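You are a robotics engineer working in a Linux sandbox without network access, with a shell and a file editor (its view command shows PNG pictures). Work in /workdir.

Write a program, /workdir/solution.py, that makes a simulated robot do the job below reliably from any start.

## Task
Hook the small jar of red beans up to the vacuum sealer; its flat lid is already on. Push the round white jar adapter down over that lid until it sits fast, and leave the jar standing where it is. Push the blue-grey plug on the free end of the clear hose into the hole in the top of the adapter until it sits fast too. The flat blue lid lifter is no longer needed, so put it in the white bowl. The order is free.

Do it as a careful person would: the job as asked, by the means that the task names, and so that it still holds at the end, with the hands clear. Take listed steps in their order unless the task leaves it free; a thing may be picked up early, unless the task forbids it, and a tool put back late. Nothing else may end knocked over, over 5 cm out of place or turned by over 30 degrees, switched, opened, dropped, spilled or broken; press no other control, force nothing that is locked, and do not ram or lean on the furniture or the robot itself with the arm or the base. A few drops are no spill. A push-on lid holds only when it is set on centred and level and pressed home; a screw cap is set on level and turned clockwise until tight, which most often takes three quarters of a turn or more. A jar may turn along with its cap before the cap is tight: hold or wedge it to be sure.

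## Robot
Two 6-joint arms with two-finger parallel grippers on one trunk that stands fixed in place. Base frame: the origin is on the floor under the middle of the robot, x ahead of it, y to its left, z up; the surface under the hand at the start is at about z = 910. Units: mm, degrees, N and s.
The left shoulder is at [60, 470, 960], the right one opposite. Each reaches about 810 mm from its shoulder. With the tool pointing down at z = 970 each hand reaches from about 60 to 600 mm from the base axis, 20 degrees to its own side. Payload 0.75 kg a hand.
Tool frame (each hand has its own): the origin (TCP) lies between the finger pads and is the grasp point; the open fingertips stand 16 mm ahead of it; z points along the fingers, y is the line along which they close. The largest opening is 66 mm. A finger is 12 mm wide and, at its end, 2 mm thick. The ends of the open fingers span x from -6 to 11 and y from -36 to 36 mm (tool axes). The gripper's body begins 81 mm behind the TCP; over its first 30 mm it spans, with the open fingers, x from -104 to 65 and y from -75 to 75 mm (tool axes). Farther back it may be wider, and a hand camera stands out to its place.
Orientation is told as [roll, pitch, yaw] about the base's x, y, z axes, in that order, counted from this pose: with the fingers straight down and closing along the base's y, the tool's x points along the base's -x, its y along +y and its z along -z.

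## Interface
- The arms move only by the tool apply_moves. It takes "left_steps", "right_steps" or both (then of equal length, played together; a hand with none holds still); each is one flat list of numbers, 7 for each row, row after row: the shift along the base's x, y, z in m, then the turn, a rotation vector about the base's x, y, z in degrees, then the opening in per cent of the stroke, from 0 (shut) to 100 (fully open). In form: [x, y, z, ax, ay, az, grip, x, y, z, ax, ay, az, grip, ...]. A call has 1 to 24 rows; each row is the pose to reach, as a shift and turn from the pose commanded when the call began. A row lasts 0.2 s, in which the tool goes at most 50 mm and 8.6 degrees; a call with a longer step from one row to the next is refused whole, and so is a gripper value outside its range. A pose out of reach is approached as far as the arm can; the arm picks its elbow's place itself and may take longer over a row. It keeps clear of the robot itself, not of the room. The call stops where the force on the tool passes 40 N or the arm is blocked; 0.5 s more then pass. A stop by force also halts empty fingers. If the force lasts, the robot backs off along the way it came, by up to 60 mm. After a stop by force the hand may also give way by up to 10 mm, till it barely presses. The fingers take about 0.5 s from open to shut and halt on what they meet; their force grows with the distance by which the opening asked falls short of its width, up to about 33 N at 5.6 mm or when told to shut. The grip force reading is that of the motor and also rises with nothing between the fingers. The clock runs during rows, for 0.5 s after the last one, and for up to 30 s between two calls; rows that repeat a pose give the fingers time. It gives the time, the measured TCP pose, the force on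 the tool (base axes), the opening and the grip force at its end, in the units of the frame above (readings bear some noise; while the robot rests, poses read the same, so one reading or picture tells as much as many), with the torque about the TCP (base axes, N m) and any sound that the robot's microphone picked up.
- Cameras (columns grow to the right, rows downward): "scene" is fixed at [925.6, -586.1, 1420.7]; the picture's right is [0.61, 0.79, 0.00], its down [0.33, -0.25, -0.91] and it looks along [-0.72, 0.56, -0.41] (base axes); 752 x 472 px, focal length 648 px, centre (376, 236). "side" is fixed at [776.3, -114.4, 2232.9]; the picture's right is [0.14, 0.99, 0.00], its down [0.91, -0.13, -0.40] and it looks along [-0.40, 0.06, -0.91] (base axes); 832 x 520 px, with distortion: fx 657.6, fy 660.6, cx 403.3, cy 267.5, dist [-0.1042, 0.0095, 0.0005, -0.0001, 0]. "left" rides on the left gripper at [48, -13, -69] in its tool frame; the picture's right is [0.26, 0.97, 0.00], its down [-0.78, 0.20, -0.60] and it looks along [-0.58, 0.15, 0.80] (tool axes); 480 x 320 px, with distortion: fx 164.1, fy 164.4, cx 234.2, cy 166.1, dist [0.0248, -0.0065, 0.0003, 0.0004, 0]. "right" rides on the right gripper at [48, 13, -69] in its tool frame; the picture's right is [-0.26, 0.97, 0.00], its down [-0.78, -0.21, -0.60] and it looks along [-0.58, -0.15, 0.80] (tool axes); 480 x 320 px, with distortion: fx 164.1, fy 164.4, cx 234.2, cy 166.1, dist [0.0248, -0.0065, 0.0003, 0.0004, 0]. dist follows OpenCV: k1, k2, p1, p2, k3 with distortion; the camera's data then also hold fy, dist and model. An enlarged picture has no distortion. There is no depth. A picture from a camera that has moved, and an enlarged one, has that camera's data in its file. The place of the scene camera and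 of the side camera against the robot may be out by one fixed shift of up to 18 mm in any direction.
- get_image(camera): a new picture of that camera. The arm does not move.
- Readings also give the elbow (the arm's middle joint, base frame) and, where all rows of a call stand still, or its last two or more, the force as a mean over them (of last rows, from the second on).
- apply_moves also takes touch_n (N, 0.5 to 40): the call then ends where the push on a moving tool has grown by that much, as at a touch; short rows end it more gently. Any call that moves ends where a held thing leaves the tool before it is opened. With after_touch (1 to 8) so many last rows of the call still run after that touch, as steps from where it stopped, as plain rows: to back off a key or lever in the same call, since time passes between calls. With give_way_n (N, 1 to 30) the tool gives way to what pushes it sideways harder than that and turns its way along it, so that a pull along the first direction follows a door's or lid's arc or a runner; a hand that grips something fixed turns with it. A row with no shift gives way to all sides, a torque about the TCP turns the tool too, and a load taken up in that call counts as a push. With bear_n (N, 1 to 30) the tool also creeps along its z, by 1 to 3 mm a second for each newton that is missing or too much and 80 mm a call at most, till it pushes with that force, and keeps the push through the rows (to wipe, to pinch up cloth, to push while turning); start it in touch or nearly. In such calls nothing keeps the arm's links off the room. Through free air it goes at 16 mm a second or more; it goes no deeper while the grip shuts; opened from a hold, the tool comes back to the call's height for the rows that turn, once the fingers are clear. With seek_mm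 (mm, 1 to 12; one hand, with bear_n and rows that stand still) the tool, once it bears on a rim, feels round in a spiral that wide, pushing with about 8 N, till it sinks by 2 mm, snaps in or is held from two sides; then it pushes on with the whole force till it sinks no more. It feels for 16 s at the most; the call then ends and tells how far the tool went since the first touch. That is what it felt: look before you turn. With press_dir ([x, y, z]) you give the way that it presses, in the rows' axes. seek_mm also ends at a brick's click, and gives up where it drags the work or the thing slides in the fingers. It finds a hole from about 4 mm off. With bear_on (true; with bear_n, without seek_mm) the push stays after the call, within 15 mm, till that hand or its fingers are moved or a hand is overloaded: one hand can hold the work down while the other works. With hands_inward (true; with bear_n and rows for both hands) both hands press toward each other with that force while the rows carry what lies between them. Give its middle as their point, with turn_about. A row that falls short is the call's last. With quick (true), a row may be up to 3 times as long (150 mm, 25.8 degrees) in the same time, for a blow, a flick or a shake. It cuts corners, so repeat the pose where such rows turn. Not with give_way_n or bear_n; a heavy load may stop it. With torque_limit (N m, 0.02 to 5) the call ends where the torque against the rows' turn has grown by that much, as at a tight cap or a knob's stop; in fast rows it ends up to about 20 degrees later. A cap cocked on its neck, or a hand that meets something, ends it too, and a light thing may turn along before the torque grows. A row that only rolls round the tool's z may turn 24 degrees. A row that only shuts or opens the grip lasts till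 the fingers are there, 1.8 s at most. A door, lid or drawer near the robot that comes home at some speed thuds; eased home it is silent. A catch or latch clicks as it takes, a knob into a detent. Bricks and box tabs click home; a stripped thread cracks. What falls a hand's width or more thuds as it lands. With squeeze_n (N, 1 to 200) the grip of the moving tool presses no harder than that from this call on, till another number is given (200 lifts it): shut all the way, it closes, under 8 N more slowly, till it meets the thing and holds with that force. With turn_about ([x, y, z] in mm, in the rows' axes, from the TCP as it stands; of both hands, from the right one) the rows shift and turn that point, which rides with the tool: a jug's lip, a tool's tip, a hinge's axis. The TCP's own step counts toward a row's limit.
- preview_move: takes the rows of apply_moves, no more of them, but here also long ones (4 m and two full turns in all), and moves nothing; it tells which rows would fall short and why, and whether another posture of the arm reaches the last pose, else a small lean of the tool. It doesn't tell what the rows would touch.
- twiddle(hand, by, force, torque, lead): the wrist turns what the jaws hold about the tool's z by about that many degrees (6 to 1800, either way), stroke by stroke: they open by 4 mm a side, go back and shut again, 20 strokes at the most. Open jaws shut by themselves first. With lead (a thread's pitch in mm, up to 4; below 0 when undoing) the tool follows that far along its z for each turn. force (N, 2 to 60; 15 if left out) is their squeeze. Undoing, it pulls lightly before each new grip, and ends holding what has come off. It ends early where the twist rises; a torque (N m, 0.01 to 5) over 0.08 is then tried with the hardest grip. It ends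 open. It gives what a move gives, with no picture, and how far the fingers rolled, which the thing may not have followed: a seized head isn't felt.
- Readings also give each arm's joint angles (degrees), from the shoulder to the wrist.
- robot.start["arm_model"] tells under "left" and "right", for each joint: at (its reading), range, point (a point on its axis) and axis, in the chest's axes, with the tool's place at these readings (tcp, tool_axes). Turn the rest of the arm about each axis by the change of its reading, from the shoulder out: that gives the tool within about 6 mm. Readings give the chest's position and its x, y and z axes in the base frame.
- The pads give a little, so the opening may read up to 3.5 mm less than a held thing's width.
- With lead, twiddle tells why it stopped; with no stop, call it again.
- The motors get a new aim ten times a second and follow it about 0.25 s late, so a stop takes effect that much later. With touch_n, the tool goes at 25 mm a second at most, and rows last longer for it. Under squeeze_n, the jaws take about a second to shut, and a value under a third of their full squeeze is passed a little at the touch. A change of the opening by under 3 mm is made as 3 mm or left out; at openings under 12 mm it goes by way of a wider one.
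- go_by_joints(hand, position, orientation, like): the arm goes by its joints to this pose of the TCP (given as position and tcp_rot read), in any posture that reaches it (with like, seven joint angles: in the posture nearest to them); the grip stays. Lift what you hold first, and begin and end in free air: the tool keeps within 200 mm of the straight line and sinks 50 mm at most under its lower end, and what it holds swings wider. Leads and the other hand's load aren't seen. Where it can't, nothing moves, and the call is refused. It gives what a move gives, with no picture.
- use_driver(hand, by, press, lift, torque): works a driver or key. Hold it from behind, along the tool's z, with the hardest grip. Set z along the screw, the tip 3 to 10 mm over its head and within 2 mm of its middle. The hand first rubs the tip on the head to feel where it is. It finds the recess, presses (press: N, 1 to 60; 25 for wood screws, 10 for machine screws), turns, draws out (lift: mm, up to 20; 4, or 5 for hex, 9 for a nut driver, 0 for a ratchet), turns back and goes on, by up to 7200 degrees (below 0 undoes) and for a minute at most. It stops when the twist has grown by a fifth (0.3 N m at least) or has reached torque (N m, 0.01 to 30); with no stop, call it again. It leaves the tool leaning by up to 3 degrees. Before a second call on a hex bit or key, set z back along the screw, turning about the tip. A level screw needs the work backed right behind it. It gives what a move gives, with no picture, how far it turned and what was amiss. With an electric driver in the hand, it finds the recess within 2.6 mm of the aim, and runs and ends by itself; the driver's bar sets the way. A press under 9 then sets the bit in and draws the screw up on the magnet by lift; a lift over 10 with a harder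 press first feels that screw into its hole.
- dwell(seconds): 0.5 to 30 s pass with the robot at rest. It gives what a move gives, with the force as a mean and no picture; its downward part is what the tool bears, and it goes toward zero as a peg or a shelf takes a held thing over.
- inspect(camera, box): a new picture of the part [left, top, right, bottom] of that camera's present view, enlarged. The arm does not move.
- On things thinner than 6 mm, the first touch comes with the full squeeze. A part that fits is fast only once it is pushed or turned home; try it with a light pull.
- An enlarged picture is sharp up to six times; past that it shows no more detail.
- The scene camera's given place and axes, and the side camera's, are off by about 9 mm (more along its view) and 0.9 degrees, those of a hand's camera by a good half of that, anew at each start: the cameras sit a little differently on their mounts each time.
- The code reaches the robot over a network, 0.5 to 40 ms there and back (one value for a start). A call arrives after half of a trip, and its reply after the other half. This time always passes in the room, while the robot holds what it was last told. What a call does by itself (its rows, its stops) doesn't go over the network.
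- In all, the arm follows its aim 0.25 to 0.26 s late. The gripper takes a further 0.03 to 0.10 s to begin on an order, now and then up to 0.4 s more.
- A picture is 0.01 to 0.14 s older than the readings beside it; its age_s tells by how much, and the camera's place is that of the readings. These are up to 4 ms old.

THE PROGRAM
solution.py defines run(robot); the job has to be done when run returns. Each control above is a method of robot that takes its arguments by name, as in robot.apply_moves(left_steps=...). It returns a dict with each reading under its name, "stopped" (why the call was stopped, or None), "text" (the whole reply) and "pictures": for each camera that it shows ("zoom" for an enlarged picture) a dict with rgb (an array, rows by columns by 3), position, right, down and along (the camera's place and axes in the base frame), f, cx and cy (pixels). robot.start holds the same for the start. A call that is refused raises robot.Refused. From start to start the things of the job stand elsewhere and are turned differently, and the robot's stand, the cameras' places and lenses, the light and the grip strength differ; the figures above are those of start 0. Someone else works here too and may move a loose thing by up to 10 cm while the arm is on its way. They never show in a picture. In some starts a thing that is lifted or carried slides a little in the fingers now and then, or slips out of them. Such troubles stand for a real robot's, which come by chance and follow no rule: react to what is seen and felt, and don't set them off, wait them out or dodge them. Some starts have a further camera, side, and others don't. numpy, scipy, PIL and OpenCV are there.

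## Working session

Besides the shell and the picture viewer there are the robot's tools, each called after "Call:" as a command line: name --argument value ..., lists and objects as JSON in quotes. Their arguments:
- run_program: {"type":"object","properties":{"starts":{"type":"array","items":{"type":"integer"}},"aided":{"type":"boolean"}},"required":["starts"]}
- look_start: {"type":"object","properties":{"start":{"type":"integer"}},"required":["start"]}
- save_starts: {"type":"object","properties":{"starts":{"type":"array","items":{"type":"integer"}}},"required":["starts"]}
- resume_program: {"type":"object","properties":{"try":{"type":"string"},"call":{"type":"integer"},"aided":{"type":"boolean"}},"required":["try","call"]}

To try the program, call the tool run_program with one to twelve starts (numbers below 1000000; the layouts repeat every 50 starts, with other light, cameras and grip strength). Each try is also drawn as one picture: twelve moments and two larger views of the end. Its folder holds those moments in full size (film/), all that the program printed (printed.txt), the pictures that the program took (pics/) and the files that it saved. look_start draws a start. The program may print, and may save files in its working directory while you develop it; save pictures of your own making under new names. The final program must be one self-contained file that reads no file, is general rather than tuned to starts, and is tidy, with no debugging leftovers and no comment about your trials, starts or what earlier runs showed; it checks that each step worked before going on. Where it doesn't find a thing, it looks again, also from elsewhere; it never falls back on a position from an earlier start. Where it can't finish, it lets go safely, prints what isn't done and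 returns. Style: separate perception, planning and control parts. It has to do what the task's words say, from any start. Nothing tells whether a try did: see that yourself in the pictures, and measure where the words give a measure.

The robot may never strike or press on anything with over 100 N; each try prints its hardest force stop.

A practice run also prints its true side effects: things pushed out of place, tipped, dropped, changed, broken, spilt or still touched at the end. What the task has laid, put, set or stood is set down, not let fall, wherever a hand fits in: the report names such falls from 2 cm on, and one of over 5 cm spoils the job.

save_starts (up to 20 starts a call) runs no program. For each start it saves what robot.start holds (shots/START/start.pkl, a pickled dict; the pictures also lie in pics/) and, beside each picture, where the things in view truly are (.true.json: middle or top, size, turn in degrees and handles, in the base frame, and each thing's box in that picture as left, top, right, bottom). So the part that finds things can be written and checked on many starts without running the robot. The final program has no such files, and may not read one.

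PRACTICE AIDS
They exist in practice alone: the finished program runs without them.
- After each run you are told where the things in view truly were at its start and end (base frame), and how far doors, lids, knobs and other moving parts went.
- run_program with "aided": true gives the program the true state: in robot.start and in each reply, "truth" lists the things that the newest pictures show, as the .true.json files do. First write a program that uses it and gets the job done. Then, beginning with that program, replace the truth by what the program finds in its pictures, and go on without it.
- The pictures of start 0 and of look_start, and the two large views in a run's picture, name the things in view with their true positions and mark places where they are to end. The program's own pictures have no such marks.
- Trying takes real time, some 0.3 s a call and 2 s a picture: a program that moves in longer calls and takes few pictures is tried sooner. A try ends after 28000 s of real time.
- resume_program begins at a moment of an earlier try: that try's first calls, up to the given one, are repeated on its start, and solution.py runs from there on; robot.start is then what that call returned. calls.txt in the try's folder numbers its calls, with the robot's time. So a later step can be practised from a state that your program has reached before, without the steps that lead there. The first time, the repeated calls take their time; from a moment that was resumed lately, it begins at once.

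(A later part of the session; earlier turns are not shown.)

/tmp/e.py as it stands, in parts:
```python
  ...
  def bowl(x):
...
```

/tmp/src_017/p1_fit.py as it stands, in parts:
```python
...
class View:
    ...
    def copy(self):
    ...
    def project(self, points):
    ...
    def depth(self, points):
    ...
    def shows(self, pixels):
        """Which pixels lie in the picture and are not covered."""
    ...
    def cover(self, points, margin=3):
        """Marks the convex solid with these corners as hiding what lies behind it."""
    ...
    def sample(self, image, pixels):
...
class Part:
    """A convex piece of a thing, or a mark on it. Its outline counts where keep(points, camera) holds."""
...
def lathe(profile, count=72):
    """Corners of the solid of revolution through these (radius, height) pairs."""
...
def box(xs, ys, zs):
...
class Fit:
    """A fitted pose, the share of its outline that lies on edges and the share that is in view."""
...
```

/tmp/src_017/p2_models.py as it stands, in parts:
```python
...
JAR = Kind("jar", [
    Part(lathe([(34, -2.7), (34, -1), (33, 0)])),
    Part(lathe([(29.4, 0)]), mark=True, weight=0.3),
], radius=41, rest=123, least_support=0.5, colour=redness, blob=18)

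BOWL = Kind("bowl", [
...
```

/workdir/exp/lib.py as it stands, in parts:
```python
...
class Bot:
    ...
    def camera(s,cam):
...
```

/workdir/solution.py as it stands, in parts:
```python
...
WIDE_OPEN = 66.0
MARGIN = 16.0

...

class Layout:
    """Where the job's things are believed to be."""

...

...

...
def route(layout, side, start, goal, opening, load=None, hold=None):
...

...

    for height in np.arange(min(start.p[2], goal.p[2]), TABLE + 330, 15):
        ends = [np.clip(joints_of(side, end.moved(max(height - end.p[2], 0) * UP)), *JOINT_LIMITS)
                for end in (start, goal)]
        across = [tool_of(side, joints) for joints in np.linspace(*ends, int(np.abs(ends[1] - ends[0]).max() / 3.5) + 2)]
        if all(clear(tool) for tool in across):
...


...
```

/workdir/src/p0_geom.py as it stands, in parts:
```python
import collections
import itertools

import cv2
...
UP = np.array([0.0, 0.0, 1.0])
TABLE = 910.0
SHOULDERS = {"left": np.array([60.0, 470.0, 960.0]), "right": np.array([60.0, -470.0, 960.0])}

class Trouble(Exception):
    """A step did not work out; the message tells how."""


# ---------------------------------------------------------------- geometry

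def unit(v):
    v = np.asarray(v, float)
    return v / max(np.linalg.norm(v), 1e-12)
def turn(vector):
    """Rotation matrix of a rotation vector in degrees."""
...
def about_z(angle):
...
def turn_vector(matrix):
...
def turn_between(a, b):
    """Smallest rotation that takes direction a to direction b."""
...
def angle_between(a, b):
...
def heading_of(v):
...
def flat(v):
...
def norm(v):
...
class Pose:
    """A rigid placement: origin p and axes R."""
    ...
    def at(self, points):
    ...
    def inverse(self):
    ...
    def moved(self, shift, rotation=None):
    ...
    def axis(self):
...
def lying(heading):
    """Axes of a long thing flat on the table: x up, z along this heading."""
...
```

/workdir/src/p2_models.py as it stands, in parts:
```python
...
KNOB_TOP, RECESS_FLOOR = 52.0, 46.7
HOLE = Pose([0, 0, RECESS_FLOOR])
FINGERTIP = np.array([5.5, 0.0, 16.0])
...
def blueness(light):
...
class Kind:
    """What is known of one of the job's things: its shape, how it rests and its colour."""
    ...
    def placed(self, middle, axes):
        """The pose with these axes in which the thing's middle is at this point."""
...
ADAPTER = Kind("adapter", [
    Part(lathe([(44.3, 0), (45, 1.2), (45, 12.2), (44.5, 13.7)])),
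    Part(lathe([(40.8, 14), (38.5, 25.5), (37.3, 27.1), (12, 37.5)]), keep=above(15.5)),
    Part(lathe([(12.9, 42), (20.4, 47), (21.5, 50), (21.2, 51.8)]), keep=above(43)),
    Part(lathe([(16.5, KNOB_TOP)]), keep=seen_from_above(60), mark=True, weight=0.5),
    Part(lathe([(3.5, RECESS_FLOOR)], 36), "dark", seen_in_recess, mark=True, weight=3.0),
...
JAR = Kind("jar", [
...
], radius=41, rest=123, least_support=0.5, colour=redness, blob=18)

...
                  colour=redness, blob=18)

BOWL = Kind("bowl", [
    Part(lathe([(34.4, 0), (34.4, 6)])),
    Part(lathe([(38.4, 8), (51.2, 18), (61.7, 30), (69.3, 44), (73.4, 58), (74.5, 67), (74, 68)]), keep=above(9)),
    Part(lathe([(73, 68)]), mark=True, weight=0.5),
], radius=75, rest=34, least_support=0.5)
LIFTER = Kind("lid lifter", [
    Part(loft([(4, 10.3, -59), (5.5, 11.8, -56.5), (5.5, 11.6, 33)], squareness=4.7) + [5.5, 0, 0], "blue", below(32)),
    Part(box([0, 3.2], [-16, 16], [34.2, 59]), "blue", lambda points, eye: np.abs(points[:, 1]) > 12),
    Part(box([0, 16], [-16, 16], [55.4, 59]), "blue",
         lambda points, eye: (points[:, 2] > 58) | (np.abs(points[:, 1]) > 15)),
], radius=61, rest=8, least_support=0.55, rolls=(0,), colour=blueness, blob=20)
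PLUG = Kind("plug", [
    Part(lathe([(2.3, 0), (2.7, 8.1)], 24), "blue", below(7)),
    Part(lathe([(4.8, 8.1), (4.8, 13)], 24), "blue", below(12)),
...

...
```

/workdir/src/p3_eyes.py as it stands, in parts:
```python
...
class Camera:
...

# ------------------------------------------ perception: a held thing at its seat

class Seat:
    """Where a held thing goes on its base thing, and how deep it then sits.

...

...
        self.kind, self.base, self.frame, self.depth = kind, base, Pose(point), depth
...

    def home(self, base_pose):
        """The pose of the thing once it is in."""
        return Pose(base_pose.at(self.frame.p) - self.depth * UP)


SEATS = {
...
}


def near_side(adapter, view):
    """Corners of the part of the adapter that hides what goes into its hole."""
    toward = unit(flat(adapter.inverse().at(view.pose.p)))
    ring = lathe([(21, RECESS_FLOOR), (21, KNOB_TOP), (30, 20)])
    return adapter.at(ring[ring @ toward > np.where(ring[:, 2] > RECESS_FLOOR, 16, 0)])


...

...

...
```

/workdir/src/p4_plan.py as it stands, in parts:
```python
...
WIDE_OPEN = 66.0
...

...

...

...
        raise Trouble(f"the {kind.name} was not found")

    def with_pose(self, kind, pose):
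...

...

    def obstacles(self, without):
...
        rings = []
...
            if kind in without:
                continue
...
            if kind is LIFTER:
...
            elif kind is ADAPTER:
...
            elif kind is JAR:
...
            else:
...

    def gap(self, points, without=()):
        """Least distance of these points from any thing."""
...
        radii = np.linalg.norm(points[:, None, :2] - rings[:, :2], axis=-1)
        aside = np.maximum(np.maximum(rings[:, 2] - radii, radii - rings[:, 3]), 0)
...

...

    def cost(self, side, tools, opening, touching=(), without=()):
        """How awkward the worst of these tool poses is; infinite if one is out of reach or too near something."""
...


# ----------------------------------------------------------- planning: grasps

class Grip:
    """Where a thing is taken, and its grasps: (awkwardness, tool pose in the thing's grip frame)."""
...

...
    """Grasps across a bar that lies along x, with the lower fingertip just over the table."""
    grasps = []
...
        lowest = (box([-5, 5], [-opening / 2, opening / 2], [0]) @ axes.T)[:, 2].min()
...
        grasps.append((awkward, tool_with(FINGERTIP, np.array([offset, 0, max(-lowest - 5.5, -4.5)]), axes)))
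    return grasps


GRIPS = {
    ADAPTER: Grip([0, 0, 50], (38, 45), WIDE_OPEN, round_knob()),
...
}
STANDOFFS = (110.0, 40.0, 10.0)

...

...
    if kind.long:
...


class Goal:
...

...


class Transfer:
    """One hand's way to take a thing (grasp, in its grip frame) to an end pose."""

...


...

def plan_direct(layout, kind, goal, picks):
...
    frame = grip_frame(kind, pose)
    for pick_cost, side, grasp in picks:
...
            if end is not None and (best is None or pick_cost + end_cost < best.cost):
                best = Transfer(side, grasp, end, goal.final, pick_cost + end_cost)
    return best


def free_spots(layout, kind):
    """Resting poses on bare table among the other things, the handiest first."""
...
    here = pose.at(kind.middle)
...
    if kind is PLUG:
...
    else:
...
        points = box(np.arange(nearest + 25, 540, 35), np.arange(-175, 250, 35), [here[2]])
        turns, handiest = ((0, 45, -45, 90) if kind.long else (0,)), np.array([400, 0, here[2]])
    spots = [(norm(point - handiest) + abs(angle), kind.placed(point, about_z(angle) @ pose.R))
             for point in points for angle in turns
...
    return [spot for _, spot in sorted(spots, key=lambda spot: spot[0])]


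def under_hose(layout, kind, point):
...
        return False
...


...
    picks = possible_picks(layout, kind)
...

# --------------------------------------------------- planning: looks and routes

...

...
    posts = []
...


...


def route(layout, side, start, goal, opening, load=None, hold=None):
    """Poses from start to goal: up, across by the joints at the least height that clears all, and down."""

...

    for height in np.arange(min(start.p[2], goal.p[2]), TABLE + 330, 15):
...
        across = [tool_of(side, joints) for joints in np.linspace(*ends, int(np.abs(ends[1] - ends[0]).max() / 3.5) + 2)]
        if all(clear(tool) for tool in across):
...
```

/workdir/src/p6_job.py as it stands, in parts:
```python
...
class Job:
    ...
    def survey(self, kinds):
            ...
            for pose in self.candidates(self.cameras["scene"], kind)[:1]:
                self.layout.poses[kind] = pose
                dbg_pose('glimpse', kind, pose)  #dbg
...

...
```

```bash
cd /workdir && cp -r src /tmp/src_017 && python - <<'E'
import re
def sub(path, old, new, count=1):
    s=open(path).read(); assert old in s, (path, old[:60]); open(path,'w').write(s.replace(old,new,count))

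# ---- geometry
sub('src/p0_geom.py','import itertools\n','import collections\nimport itertools\n')
sub('src/p0_geom.py','''

# ---------------------------------------------------------------- geometry
''','''

class Trouble(Exception):
    """A step did not work out; the message tells how."""


# ---------------------------------------------------------------- geometry
''')

# ---- models
p='src/p2_models.py'
sub(p,'''    Part(lathe([(34, -2.7), (34, -1), (33, 0)])),
    Part(lathe([(29.4, 0)]), mark=True, weight=0.3),
], radius=41, rest=123, least_support=0.5, colour=redness, blob=18)
''','''    Part(lathe([(33.4, -2.7), (33.4, -1), (32.4, 0)])),
    Part(lathe([(28.9, 0)]), mark=True, weight=0.3),
], radius=41, rest=123, least_support=0.5, colour=redness, blob=18)

CAPPED_JAR = Kind("jar with the adapter", ADAPTER.model, radius=45, rest=134, least_support=0.45,
                  colour=redness, blob=18)
''')
s=open(p).read()
s+='''

def lifter_shows_in(view, bowl):
    """Whether a fair share of the inside of the bowl at this pose is strongly blue."""
    disc = np.concatenate([lathe([(radius, 35)], radius) for radius in range(6, 55, 6)])
    pixels = view.project(bowl.at(disc))[None]
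    blue = view.sample(blueness(view.light), pixels)[view.shows(pixels)]
    dbg('blue share', np.percentile(blue, [25, 50, 80, 90, 95]).round(2).tolist() if len(blue) else None)  #dbg
    return len(blue) > 100 and np.percentile(blue, 92) - np.percentile(blue, 25) > 0.4
'''
open(p,'w').write(s)

# ---- eyes
p='src/p3_eyes.py'
s=open(p).read()
s=s[:s.index('# ------------------------------------------ perception: a held thing at its seat')]
s+='''# ------------------------------------------ perception: a held thing at its seat

class Seat:
    """Where a held thing goes on its base thing, and how deep it then sits.

    It is lined up within `tolerance` at each of the heights `stages`, then lowered through the heights
    `entry`, from which it may stray by `slack`."""

    def __init__(self, kind, base, point, depth, stages, entry, tolerance, slack):
        self.kind, self.base, self.frame, self.depth = kind, base, Pose(point), depth
        self.stages, self.entry, self.tolerance, self.slack = stages, entry, tolerance, slack

    def home(self, base_pose):
        """The pose of the thing once it is in."""
        return Pose(base_pose.at(self.frame.p) - self.depth * UP)


SEATS = {
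    ADAPTER: Seat(ADAPTER, JAR, [0, 0, 0], 16.0, stages=(62, 24, 6), entry=(3.5, 1.5, 0, -2, -5, -9, -13, -17),
                  tolerance=0.8, slack=4.5),
    PLUG: Seat(PLUG, CAPPED_JAR, HOLE.p, 7.7, stages=(35, 14, 5), entry=(3, 1.5, 0, -1.5), tolerance=0.7, slack=1.4),
}


def near_side(adapter, view):
    """Corners of the part of the adapter that hides what goes into its hole."""
    toward = unit(flat(adapter.inverse().at(view.pose.p)))
    ring = lathe([(21, RECESS_FLOOR), (21, KNOB_TOP), (30, 20)])
    return adapter.at(ring[ring @ toward > np.where(ring[:, 2] > RECESS_FLOOR, 16, 0)])


class Sighting:
    """A thing's pose in its seat's frame, with its covariance and the line of sight along which it was seen."""

    def __init__(self, pose, spread, sight=np.zeros(3)):
        self.pose, self.spread, self.sight = pose, spread, sight

    def blurred(self, share):
        """The same, unsure of the distance by this share of it."""
        along = np.append(share * self.sight, np.zeros(3))
        return Sighting(self.pose, self.spread + np.outer(along, along), self.sight)

    def crosses(self, other):
        """Whether the two were seen from clearly different sides and agree."""
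        apart = self.pose.p - other.pose.p
        spread = sum(sighting.blurred(0.02).spread[:3, :3] for sighting in (self, other)) + np.eye(3)
        return 18 < angle_between(self.sight, other.sight) < 162 and apart @ np.linalg.solve(spread, apart) < 12


class Witness:
    """A camera at rest that watches a held thing come to its seat."""

    def __init__(self, camera, seat, base_pose):
        self.camera, self.seat = camera, seat
        self.base, self.known = Fit(base_pose), False
        self.overshoot = np.zeros(3)

    def report(self, gap, doubt, fingers_at):
        """A sighting or None. `gap` is the pose expected, `fingers_at` the fingers' solids in the thing's frame."""
        kind, base = self.seat.kind, self.seat.base
        expected = self.base.pose * self.seat.frame * gap.moved(self.overshoot)
        base_doubt = 4 if self.known else 30
        view = self.camera.zoom(np.concatenate([expected.at(kind.corners), self.base.pose.at(base.corners)]),
                                max(doubt, base_doubt) + 4)
        if view is None:
            return None
        self._fit_base(view.copy(), expected, base_doubt, fingers_at)
        if not self.known:
            return None
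        seat = self.base.pose * self.seat.frame
        expected = seat * gap.moved(self.overshoot)
        for solid in fingers_at if doubt < 6 else ():
            if view.depth(expected.at(solid[:4].mean(0))) < view.depth(expected.at(GRIPS[kind].point)) - 2:
                view.cover(expected.at(solid))
        if kind is PLUG:
            view.cover(near_side(self.base.pose, view), 1)
        fit = self.camera.fit(view, kind, [expected], doubt, tilt=2 + doubt / 3)
        if fit is None:
            return None
        return Sighting((seat.inverse() * fit.pose).moved(-self.overshoot),
                        fit.spread + self.base.spread + np.diag([0.04] * 3 + [0.2] * 3),
                        (fit.pose.p - view.pose.p) @ seat.R)

    def learn(self, sighting, gap):
        """Notes by how much it misjudges the distance, given the gap found together with another witness."""
        along = unit(sighting.sight)
        self.overshoot = self.overshoot + along * ((sighting.pose.p - gap.p) @ along)

    def _fit_base(self, view, expected, doubt, fingers_at):
        """The last good fit of the base is kept while the held thing hides it."""
        if self.known:
            for solid in (self.seat.kind.corners, *fingers_at):
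                view.cover(expected.at(solid))
        fit = self.camera.fit(view, self.seat.base, [self.base.pose], doubt, 4 if self.camera.on_hand else 1)
        if fit and (fit.seen > 0.75 or not self.known):
            self.base, self.known = fit, True


def fuse(sightings):
    """The pose on which the sightings agree; one that is far off counts little."""
    first = sightings[0].pose
    gaps = [np.append(each.pose.p - first.p, turn_vector(each.pose.R @ first.R.T)) for each in sightings]
    sharpness = [np.linalg.inv(each.spread) for each in sightings]
    weights = np.ones(len(sightings))
    for _ in range(8):
        mean = np.linalg.solve(sum(w * s for w, s in zip(weights, sharpness)),
                               sum(w * s @ gap for w, s, gap in zip(weights, sharpness, gaps)))
        weights = [1 / (1 + (gap - mean) @ s @ (gap - mean) / 10) for s, gap in zip(sharpness, gaps)]
    return first.moved(mean[:3], mean[3:])
'''
open(p,'w').write(s)

# ---- planning
p='src/p4_plan.py'
sub(p,'MARGIN = 16.0','MARGIN = 11.0')
s=open(p).read()
a=s.index('class Layout:'); b=s.index('    def cost(self, side, tools')
s=s[:a]+'''class Layout(dict):
    """The poses in which the job's things are believed to be, by their kinds."""

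    def __missing__(self, kind):
        raise Trouble(f"the {kind.name} was not found")

    def with_pose(self, kind, pose):
        return Layout({**self, kind: pose})

    def capped(self, pose):
        """The layout once the adapter sits on the jar in this pose."""
        rest = {kind: self[kind] for kind in self if kind not in (JAR, ADAPTER)}
        return Layout({**rest, CAPPED_JAR: pose})

    def obstacles(self, without):
        """Upright rings as rows of x, y, inner radius, outer radius, bottom and top."""
        rings = []
        for kind, pose in self.items():
            if kind in without:
                continue
            top, centre = pose.at(kind.corners)[:, 2].max(), pose.at(kind.middle)[:2]
            if kind is LIFTER:
                rings += [[*pose.at([0, 0, z])[:2], 0, 18, 0, top] for z in range(-44, 45, 22)]
            elif kind is ADAPTER:
                rings += [[*centre, 0, 22, 0, top], [*centre, 0, 45, 0, top - 18]]
            elif kind is JAR:
                rings += [[*centre, 0, 36, 0, top], [*centre, 0, 41, 0, top - 26]]
            elif kind is CAPPED_JAR:
                rings += [[*centre, 0, 22, 0, top], [*centre, 0, 45, top - 52, top - 18], [*centre, 0, 41, 0, top - 52]]
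            else:
                rings.append([*centre, 70 * (kind is BOWL), kind.radius, 0, top])
        return np.array(rings).reshape(-1, 6)

    def gap(self, points, without=()):
        """Least distance of these points from any thing."""
        rings, heights = self.obstacles(without), points[:, 2:]
        radii = np.linalg.norm(points[:, None, :2] - rings[:, :2], axis=-1)
        aside = np.maximum(np.maximum(rings[:, 2] - radii, radii - rings[:, 3]), 0)
        beyond = np.maximum(np.maximum(rings[:, 4] - heights, heights - rings[:, 5]), 0)
        return np.hypot(aside, beyond).min(initial=999)

    def clearance(self, side, tool, opening, touching=(), without=()):
        """Least distance of the arm from the table and the things, but of the fingers from those they touch."""
        tips, body = arm_points(side, tool, opening)
        return min(self.gap(tips, [*touching, *without]), self.gap(body, without), 1.5 * (body[:, 2].min() - TABLE) - 5)

'''+s[b:]
a=s.index('\n    def with_pose(self, kind, pose):\n        layout = Layout()'); b=s.index('\n\n# ----------------------------------------------------------- planning: grasps')
s=s[:a]+s[b:]
a=s.index('def across_bar'); b=s.index('STANDOFFS')
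s=s[:a]+'''def across_bar(offsets, skews, opening):
    """Grasps across a bar that lies along x, with the lower fingertip just over the table."""
    grasps = []
    for heading, skew, lean, roll, offset in itertools.product((0, 180), skews, range(-30, 51, 10), (0, -14, 14), offsets):
        axes = about_z(skew) @ turn([roll, 0, 0]) @ tool_axes(heading, lean)
        lowest = (box([-5, 5], [-opening / 2, opening / 2], [0]) @ axes.T)[:, 2].min()
        awkward = 0.8 * (roll != 0) + 0.8 * (skew != 0) + 0.4 * (lean > 30) + abs(offset) / 50
        grasps.append((awkward, tool_with(FINGERTIP, np.array([offset, 0, max(-lowest - 5.5, -4.5)]), axes)))
    return grasps


GRIPS = {
    ADAPTER: Grip([0, 0, 50], (38, 45), WIDE_OPEN, round_knob()),
    LIFTER: Grip([5.5, 0, 0], (19, 27), 38.0, across_bar((0, -30, 18), (0,), 38.0)),
    PLUG: Grip([0, 0, 29], (9.5, 21), 31.0, across_bar((0, -7), (0, -15, 15), 31.0)),
}
'''+s[b:]
a=s.index('class Goal:'); b=s.index('class Transfer:')
s=s[:a]+'''def hold_of(kind, tool, pose):
    """How the thing sits in the tool once gripped: between the pads, and a long thing squared to them."""
    hold, point = tool.inverse() * pose, GRIPS[kind].point
    axes = hold.R
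    if kind.long:
        face = axes[:, np.abs(axes[1, :2]).argmax()]
        axes = turn_between(face, [0, np.sign(face[1]), 0]) @ axes
    return tool_with(point, hold.at(point) * [1, 0, 1], axes)


class Goal:
    """Poses in which a thing may end, the things that the fingers then come near, and the hands that may bring it."""

    def __init__(self, poses, near=(), sides=("left", "right"), final=True):
        self.poses, self.near, self.sides, self.final = poses, near, sides, final


'''+s[b:]
a=s.index('def plan_direct'); b=s.index('# --------------------------------------------------- planning: looks and routes')
s=s[:a]+'''def plan_direct(layout, kind, goal, picks):
    pose, best = levelled(kind, layout[kind]), None
    frame = grip_frame(kind, pose)
    for pick_cost, side, grasp in picks:
        if pick_cost < (best.cost if best else np.inf) and side in goal.sides:
            end, end_cost = best_end(layout, kind, side, hold_of(kind, frame * grasp, pose), goal, frame * grasp)
            if end is not None and (best is None or pick_cost + end_cost < best.cost):
                best = Transfer(side, grasp, end, goal.final, pick_cost + end_cost)
    return best


def free_spots(layout, kind):
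    """Resting poses on bare table among the other things, the handiest first."""
    pose = levelled(kind, layout[kind])
    here = pose.at(kind.middle)
    if here[2] > TABLE + kind.rest + 15:
        here[2] = TABLE + kind.rest
    if kind is PLUG:
        # The hose draws the plug back from any place but those to the side of it.
        points, turns, handiest = here + np.outer((35, -35, 60, -60), np.cross(UP, pose.axis)), (0,), here
    else:
        nearest = min(layout[other].at(other.middle)[0] for other in layout)
        points = box(np.arange(nearest + 25, 540, 35), np.arange(-175, 250, 35), [here[2]])
        turns, handiest = ((0, 45, -45, 90) if kind.long else (0,)), np.array([400, 0, here[2]])
    spots = [(norm(point - handiest) + abs(angle), kind.placed(point, about_z(angle) @ pose.R))
             for point in points for angle in turns
             if layout.gap(point[None], [kind]) > kind.radius + 35 and not under_hose(layout, kind, point)]
    return [spot for _, spot in sorted(spots, key=lambda spot: spot[0])]


def under_hose(layout, kind, point):
    if kind is PLUG or PLUG not in layout:
        return False
    return norm(flat(point - layout[PLUG].at([0, 0, 100]))) < kind.radius + 90


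def plan_transfer(layout, kind, goal, good_enough):
    """Straight to the goal if one grasp serves both ends well enough, else first to a spot from which one does."""
    picks = possible_picks(layout, kind)
    direct = plan_direct(layout, kind, goal, picks)
    if direct and direct.cost < good_enough:
        return direct
    best, least = direct, direct.cost if direct else np.inf
    fetched = 0
    for spot in free_spots(layout, kind):
        first = plan_direct(layout, kind, Goal([spot] if kind.long else turned_poses(spot), final=False), picks[:24])
        if first:
            then = layout.with_pose(kind, spot)
            onward = plan_direct(then, kind, goal, possible_picks(then, kind, goal.sides, 0.0))
            fetched += 1
            if onward and max(first.cost, onward.cost) + 0.7 < least:
                best, least = first, max(first.cost, onward.cost) + 0.7
            if (best is not direct and least < 2.2) or fetched > (20 if best else 80):
                break
    return best


def turned_poses(pose, step=15):
    return [Pose(pose.p, about_z(angle) @ pose.R) for angle in range(0, 360, step)]


BOWL_REST = 35.0


def goal_of(layout, kind):
    if kind is LIFTER:
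        return Goal(turned_poses(Pose(layout[BOWL].p + BOWL_REST * UP, lying(0))))
    seat = SEATS[kind]
    seated = seat.home(layout[seat.base])
    if kind is ADAPTER:
        return Goal(turned_poses(seated), [JAR], ["left"])
    return Goal(turned_poses(seated.moved(seat.depth * UP), 10), [CAPPED_JAR], ["left"])


def adapter_goes_first(layout):
    """Whether the lid lifter is easier to take once the adapter is on the jar."""
    if not all(kind in layout for kind in (LIFTER, ADAPTER, JAR)):
        return False
    now, later = (min([pick[0] for pick in possible_picks(each, LIFTER)], default=99)
                  for each in (layout, layout.capped(SEATS[ADAPTER].home(layout[JAR]))))
    return later < now - 0.2


'''+s[b:]
s=s.replace('layout.poses[','layout[')
a=s.index('def route(')
s=s[:a]+'''def watch_posts(layout, point):
    """Poses from which the right hand's camera sees the point from the side, each far from those before it."""
    views = [tool for _, tool in lookouts(layout, point, ["right"], (52, 60, 44, 68, 36), range(250, 500, 30),
                                          TABLE + 120, list(layout))]
    posts = []
    for tool in views:
        if all(angle_between(tool.axis, post.axis) > 22 for post in posts):
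            posts.append(tool)
    return posts[:3]


def raised_joints(side, tool, height):
    """The joints that bring the tool up to this height, drawn in toward the shoulder as far as its reach needs."""
    tool = tool.moved(max(height - tool.p[2], 0) * UP)
    wrist = backed(tool, HAND).p - SHOULDERS[side]
    farthest = np.sqrt(max((0.975 * (UPPER_ARM + FOREARM)) ** 2 - wrist[2] ** 2, 1))
    tool = tool.moved(min(farthest - norm(flat(wrist)), 0) * unit(flat(wrist)))
    return np.clip(joints_of(side, tool), *JOINT_LIMITS)


'''+s[a:]
s=s.replace('''        ends = [np.clip(joints_of(side, end.moved(max(height - end.p[2], 0) * UP)), *JOINT_LIMITS)
                for end in (start, goal)]
''','''        ends = [raised_joints(side, end, height) for end in (start, goal)]
''')
open(p,'w').write(s)
E
cat > /tmp/k.py <<'E'
exec(open('/workdir/tools/dev.py').read())
def layout_of(T):
    c=lambda n:np.array(T[n]['centre'])
    return Layout({JAR:Pose(c('sealed bean jar')+[0,0,63]),ADAPTER:Pose(c('jar sealer adapter')-[0,0,26]),BOWL:Pose(c('used dish')-[0,0,34]),
     LIFTER:Pose(c('lid lifter')-[0,0,9],lying(T['lid lifter']['yaw'])),PLUG:PLUG.placed(c('grey hose plug'),lying(-78))})
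def desc(t): return '%4d/%3d'%(heading_of(t.R@[-1,0,0] if abs(t.axis[2])>.7 else t.axis),angle_between(t.axis,-UP))
if __name__=='__main__':
  for i in range(int(sys.argv[1]),int(sys.argv[2])):
    T=truth_of(i); T.setdefault('grey hose plug',{'centre':[442,339,916]}); L=layout_of(T); out='%2d'%i; t0=time.time()
    def step(k):
        global out,L
        out+=' |'
        for n in range(3):
            t=plan_transfer(L,k,goal_of(L,k),4+2*n)
            if t is None: out+=' NONE'; break
            g=grip_frame(k,L[k])*t.grasp; h=hold_of(k,g,levelled(k,L[k])); e=t.end*h.inverse()
            out+=' %s%s>%s c%.1f g%.0f'%(t.side[0],desc(g),desc(e),t.cost,L.clearance(t.side,g,GRIPS[k].opening,[k]))
            if k.long: out+='' if abs(t.grasp.R[1,1])>.999 else '*'
            if route(L,t.side,home(t.side),backed(g,110),GRIPS[k].opening) is None: out+=' NOROUTE1'
            if route(L,t.side,g.moved(30*UP),e.moved((35 if not t.final or k is PLUG else 75)*UP),0,k,h) is None: out+=' NOROUTE2'
            if not t.final: out+=' RELAY%s'%(np.round(t.end.at(k.middle)-L[k].at(k.middle))[:2].astype(int))
            elif k in SEATS: out+=' w%d'%len(watch_posts(L,t.end.p+16*UP))
            L[k]=t.end
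            if route(L,t.side,backed(e,60).moved(20*UP),home(t.side),66) is None: out+=' NOROUTE3'
            if t.final: break
        if k is ADAPTER: L=L.capped(L[k])
        if k is LIFTER: L.pop(k)
    for k in ((ADAPTER,LIFTER) if adapter_goes_first(L) else (LIFTER,ADAPTER)): step(k)
    step(PLUG)
    print(out,'%.0fs'%(time.time()-t0))
E
(python /tmp/k.py 0 25 > /tmp/k1.txt &  python /tmp/k.py 25 50 > /tmp/k2.txt; wait); cat /tmp/k1.txt /tmp/k2.txt
```

```text
 0 | r  16/ 10>  14/ 10 c1.0 g63 | l -75/ 32> -75/ 32 c0.0 g63 w3 | l 102/  0>-110/ 90 c1.0 g66 w3 4s
 1 | r 121/ 24>  89/ 20 c2.0 g57* | l -75/ 32> -75/ 32 c0.0 g63 w3 | l 104/ 17>-110/100 c2.2 g39* w1 3s
 2 | l -75/ 32> -75/ 32 c0.0 g46 w3 | r  69/ 10>  75/ 10 c1.5 g30 | l -78/  9>-100/ 80 c1.0 g41 w3 3s
 3 | l -44/ 32> -44/ 32 c0.0 g53 w3 | r  13/ 24>  14/ 20 c2.0 g34* | l 104/ 17>-110/100 c2.5 g35* w3 3s
 4 | r 102/  9>  89/  9 c1.1 g33 | l -29/ 44> -29/ 44 c0.0 g57 w3 | l 102/  0>-100/ 90 c1.1 g45 w3 3s
 5 | r  94/  9>  59/  9 c0.9 g58 | l  14/ 32>  14/ 32 c0.0 g45 w3 | l 102/  0>-100/ 90 c1.3 g38 w3 3s
 6 | r 119/ 10> 104/ 10 c0.8 g45 | l -90/ 56> -90/ 56 c0.1 g48 w3 | l -78/  9>-120/ 80 c0.8 g76 w3 3s
 7 | r  94/  0>  90/  0 c0.7 g59 | l   0/ 56> -14/ 56 c0.5 g32 w3 | l 102/  9>-110/100 c1.8 g38 w3 3s
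 8 | r  25/ 24>  30/ 19 c2.1 g36* | l -75/ 44> -75/ 44 c0.0 g57 w3 | l -78/ 20> -90/ 70 c0.7 g74 w3 3s
 9 | r  78/  0>  75/  0 c0.7 g73 | l -29/ 32> -29/ 32 c1.1 g25 w3 | l 104/ 17>-110/100 c3.1 g28* w3 3s
10 | r   6/  9>   0/  9 c0.7 g50 | l-105/ 56> -90/ 56 c0.8 g42 w3 | l -78/  9>-110/ 80 c0.9 g71 w3 3s
11 | r  10/ 17>  14/ 10 c1.6 g34* | l-105/ 56> -90/ 56 c0.5 g33 w3 | l -78/  9>-110/ 80 c0.9 g49 w3 3s
12 | r 111/ 17>  89/ 10 c1.6 g35* | r  44/ 32>  44/ 32 c0.1 g41 RELAY[-147  123] l   0/ 56> -14/ 56 c0.4 g34 w3 | l 102/  9>-110/100 c1.6 g42 w3 3s
13 | r 107/ 24>  75/ 19 c2.0 g57* | l   0/ 32>   0/ 32 c0.0 g45 w1 | l 102/  9> -90/100 c2.0 g30 w1 3s
14 | r 116/  0> 105/  0 c0.8 g73 | l -75/ 56> -90/ 56 c0.4 g48 w3 | l -78/  9>-120/ 80 c0.8 g76 w3 3s
15 | r 142/ 17> 120/ 10 c1.8 g41* | l-105/ 20>-105/ 20 c0.4 g32 w3 | l -78/ 29> -90/ 60 c0.6 g45 w3 2s
16 | r  92/ 10>  90/ 10 c0.7 g43 | r  59/ 20>  59/ 20 c0.0 g45 RELAY[-29 -18] l   0/ 56> -14/ 56 c0.9 g30 w3 | l 102/  9>-100/ 80 c1.2 g50 w3 3s
17 | r  72/ 10>  75/ 10 c1.1 g42 | l   0/ 44>   0/ 44 c0.0 g50 w3 | l 104/ 17>-110/100 c2.8 g30* w3 2s
18 | r  12/  0>  14/  0 c0.7 g64 | l -90/ 44> -90/ 44 c0.0 g56 w3 | l -78/  0>-130/ 90 c1.1 g43 w3 3s
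19 | l   0/ 32>   0/ 32 c0.0 g44 w3 | r  11/ 10>  14/ 10 c2.0 g25 | l 102/  9>-110/100 c1.6 g41 w3 3s
20 | r  20/  0>  14/  0 c0.7 g47 | l -14/ 56> -29/ 56 c0.1 g42 w3 | l  87/  9>-120/100 c2.4 g40* w3 3s
21 | r  40/ 10>  44/ 10 c0.7 g61 | l  14/ 56>   0/ 56 c0.1 g48 w3 | l 102/  9>-110/100 c2.0 g31 w3 3s
22 | r -19/ 13> -15/  0 c1.3 g66* | l -90/ 44> -90/ 44 c0.0 g41 w3 | l -78/ 20> -90/ 70 c0.6 g72 w3 2s
23 | r  -7/ 10> -15/ 10 c1.8 g24 | l-105/ 32>-105/ 32 c0.0 g53 w3 | l -78/ 20> -80/ 70 c0.6 g74 w3 3s
24 | r  12/ 24>  14/ 19 c2.3 g32* | l -29/ 44> -29/ 44 c0.0 g57 w3 | l -78/  0>-130/ 90 c1.0 g46 w3 4s
25 | r  31/  0>  29/  0 c1.3 g30 | l-105/ 44>-105/ 44 c0.0 g51 w3 | l -78/  9>-120/ 80 c0.8 g76 w3 3s
26 | l -89/ 40> -44/ 40 c2.9 g21 RELAY[  24 -136] r -44/  0> -45/  0 c0.8 g42 | r  29/ 20>  29/ 20 c0.0 g50 RELAY[-152   29] l -14/ 56> -14/ 56 c0.1 g47 w3 | l -78/  9>-110/ 80 c0.8 g42 w3 6s
27 | r  86/  9>  59/  9 c0.9 g41 | l -14/ 20> -14/ 20 c0.0 g47 w3 | l -78/ 29> -80/ 60 c0.6 g45 w3 3s
28 | l -75/ 32> -75/ 32 c0.0 g62 w3 | r 106/ 17> 105/  9 c1.4 g65* | l 104/ 17>-110/100 c2.3 g37* w1 3s
29 | r  33/  0>  30/  0 c0.7 g55 | l -29/ 32> -29/ 32 c0.0 g53 w3 | l 102/  9>-110/100 c1.9 g34 w3 3s
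30 | r 138/ 13> 120/  0 c1.4 g73* | l -75/ 44> -90/ 44 c0.1 g57 w3 | l 102/  0>-100/ 90 c0.9 g48 w1 3s
31 | l  14/ 44>   0/ 44 c0.1 g45 w3 | r -22/ 24> -15/ 19 c2.0 g37* | l 102/  0>-100/ 90 c1.1 g40 w3 3s
32 | r  89/ 20>  90/ 20 c1.0 g43 | l -44/ 44> -15/ 44 c0.1 g55 w3 | l -78/ 20> -90/ 70 c1.0 g34 w3 3s
33 | r  66/ 10>  59/ 10 c0.9 g56 | l -75/ 44> -75/ 44 c0.0 g57 w1 | l -81/ 41> -78/ 38 c3.6 g23* RELAY[59 12] l 102/  9>-100/100 c1.7 g34 w1 3s
34 | r  52/ 10>  45/ 10 c0.9 g54 | l -75/ 32> -75/ 32 c0.0 g63 w3 | l 102/  9>-100/100 c2.7 g23 w1 3s
35 | r  95/ 10>  90/ 10 c0.9 g63 | l   0/ 56>   0/ 56 c0.5 g32 w3 | l 102/  0>-100/ 90 c1.1 g52 w3 3s
36 | r  65/ 20>  59/ 20 c1.9 g52 | l  29/ 44>  29/ 44 c0.1 g49 w1 | l 102/  9>-100/100 c2.8 g22 w1 3s
37 | r  93/ 24>  89/ 19 c2.0 g54* | l  29/ 56>   0/ 56 c0.3 g39 w3 | l 102/  9>-110/100 c1.3 g44 w3 3s
38 | r  -2/ 17>   0/  9 c1.3 g55* | l -75/ 44> -75/ 44 c0.0 g57 w3 | l -78/ 20> -80/ 70 c0.7 g74 w3 3s
39 | l -75/ 32> -75/ 32 c0.0 g48 w3 | r 114/ 17> 105/ 10 c1.3 g50* | l 102/  0>-110/ 90 c1.0 g49 w3 3s
40 | r  14/  9>  14/ 10 c0.7 g57 | l -29/ 56> -14/ 56 c0.0 g48 w3 | l 102/  0>-100/ 90 c1.4 g38 w3 3s
41 | r  -9/ 13> -15/  0 c1.3 g67* | l -59/ 32> -59/ 32 c0.0 g57 w1 | l 102/  9>-100/100 c1.3 g42 w1 3s
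42 | r  86/ 20>  89/ 20 c1.5 g40 | l  14/ 56>   0/ 56 c1.2 g24 w3 | l 102/  0>-100/ 90 c1.0 g50 w3 2s
43 | r  19/ 24>   0/ 19 c1.9 g57* | l -75/ 20> -75/ 20 c0.0 g67 w1 | l -89/ 51> -78/ 49 c4.9 g15* RELAY[59 12] l 104/ 17> -90/100 c2.1 g37* w1 4s
44 | r  91/ 20>  89/ 20 c1.3 g49 | l -44/ 44> -59/ 44 c0.0 g57 w3 | l 104/ 17>-110/100 c3.3 g25* w3 3s
45 | r  -8/ 24>   0/ 19 c3.3 g21* | l-105/ 44>-105/ 44 c0.1 g45 w3 | l -78/ 20> -80/ 70 c0.6 g74 w3 3s
46 | r   4/ 20>   0/ 19 c1.6 g54 | l   0/ 32>   0/ 32 c0.9 g29 w3 | l 102/  9>-110/100 c1.6 g37 w3 3s
47 | r 102/  9> 104/  9 c1.1 g32 | l -44/ 32> -44/ 32 c0.0 g51 w3 | l 102/  0>-110/ 90 c1.0 g56 w3 3s
48 | r  13/ 10>  14/ 10 c0.7 g55 | r  29/ 32>  29/ 32 c0.0 g52 RELAY[-81 -37] l -14/ 56> -14/ 56 c0.5 g38 w3 | l 102/  9>-110/100 c1.6 g61 w3 3s
49 | r  52/  9>  59/  9 c0.7 g55 | r  44/ 32>   0/ 32 c0.1 g46 RELAY[-33 -45] l -29/ 56> -14/ 56 c0.6 g31 w3 | l 102/  0>-100/ 90 c1.2 g61 w3 3s
```

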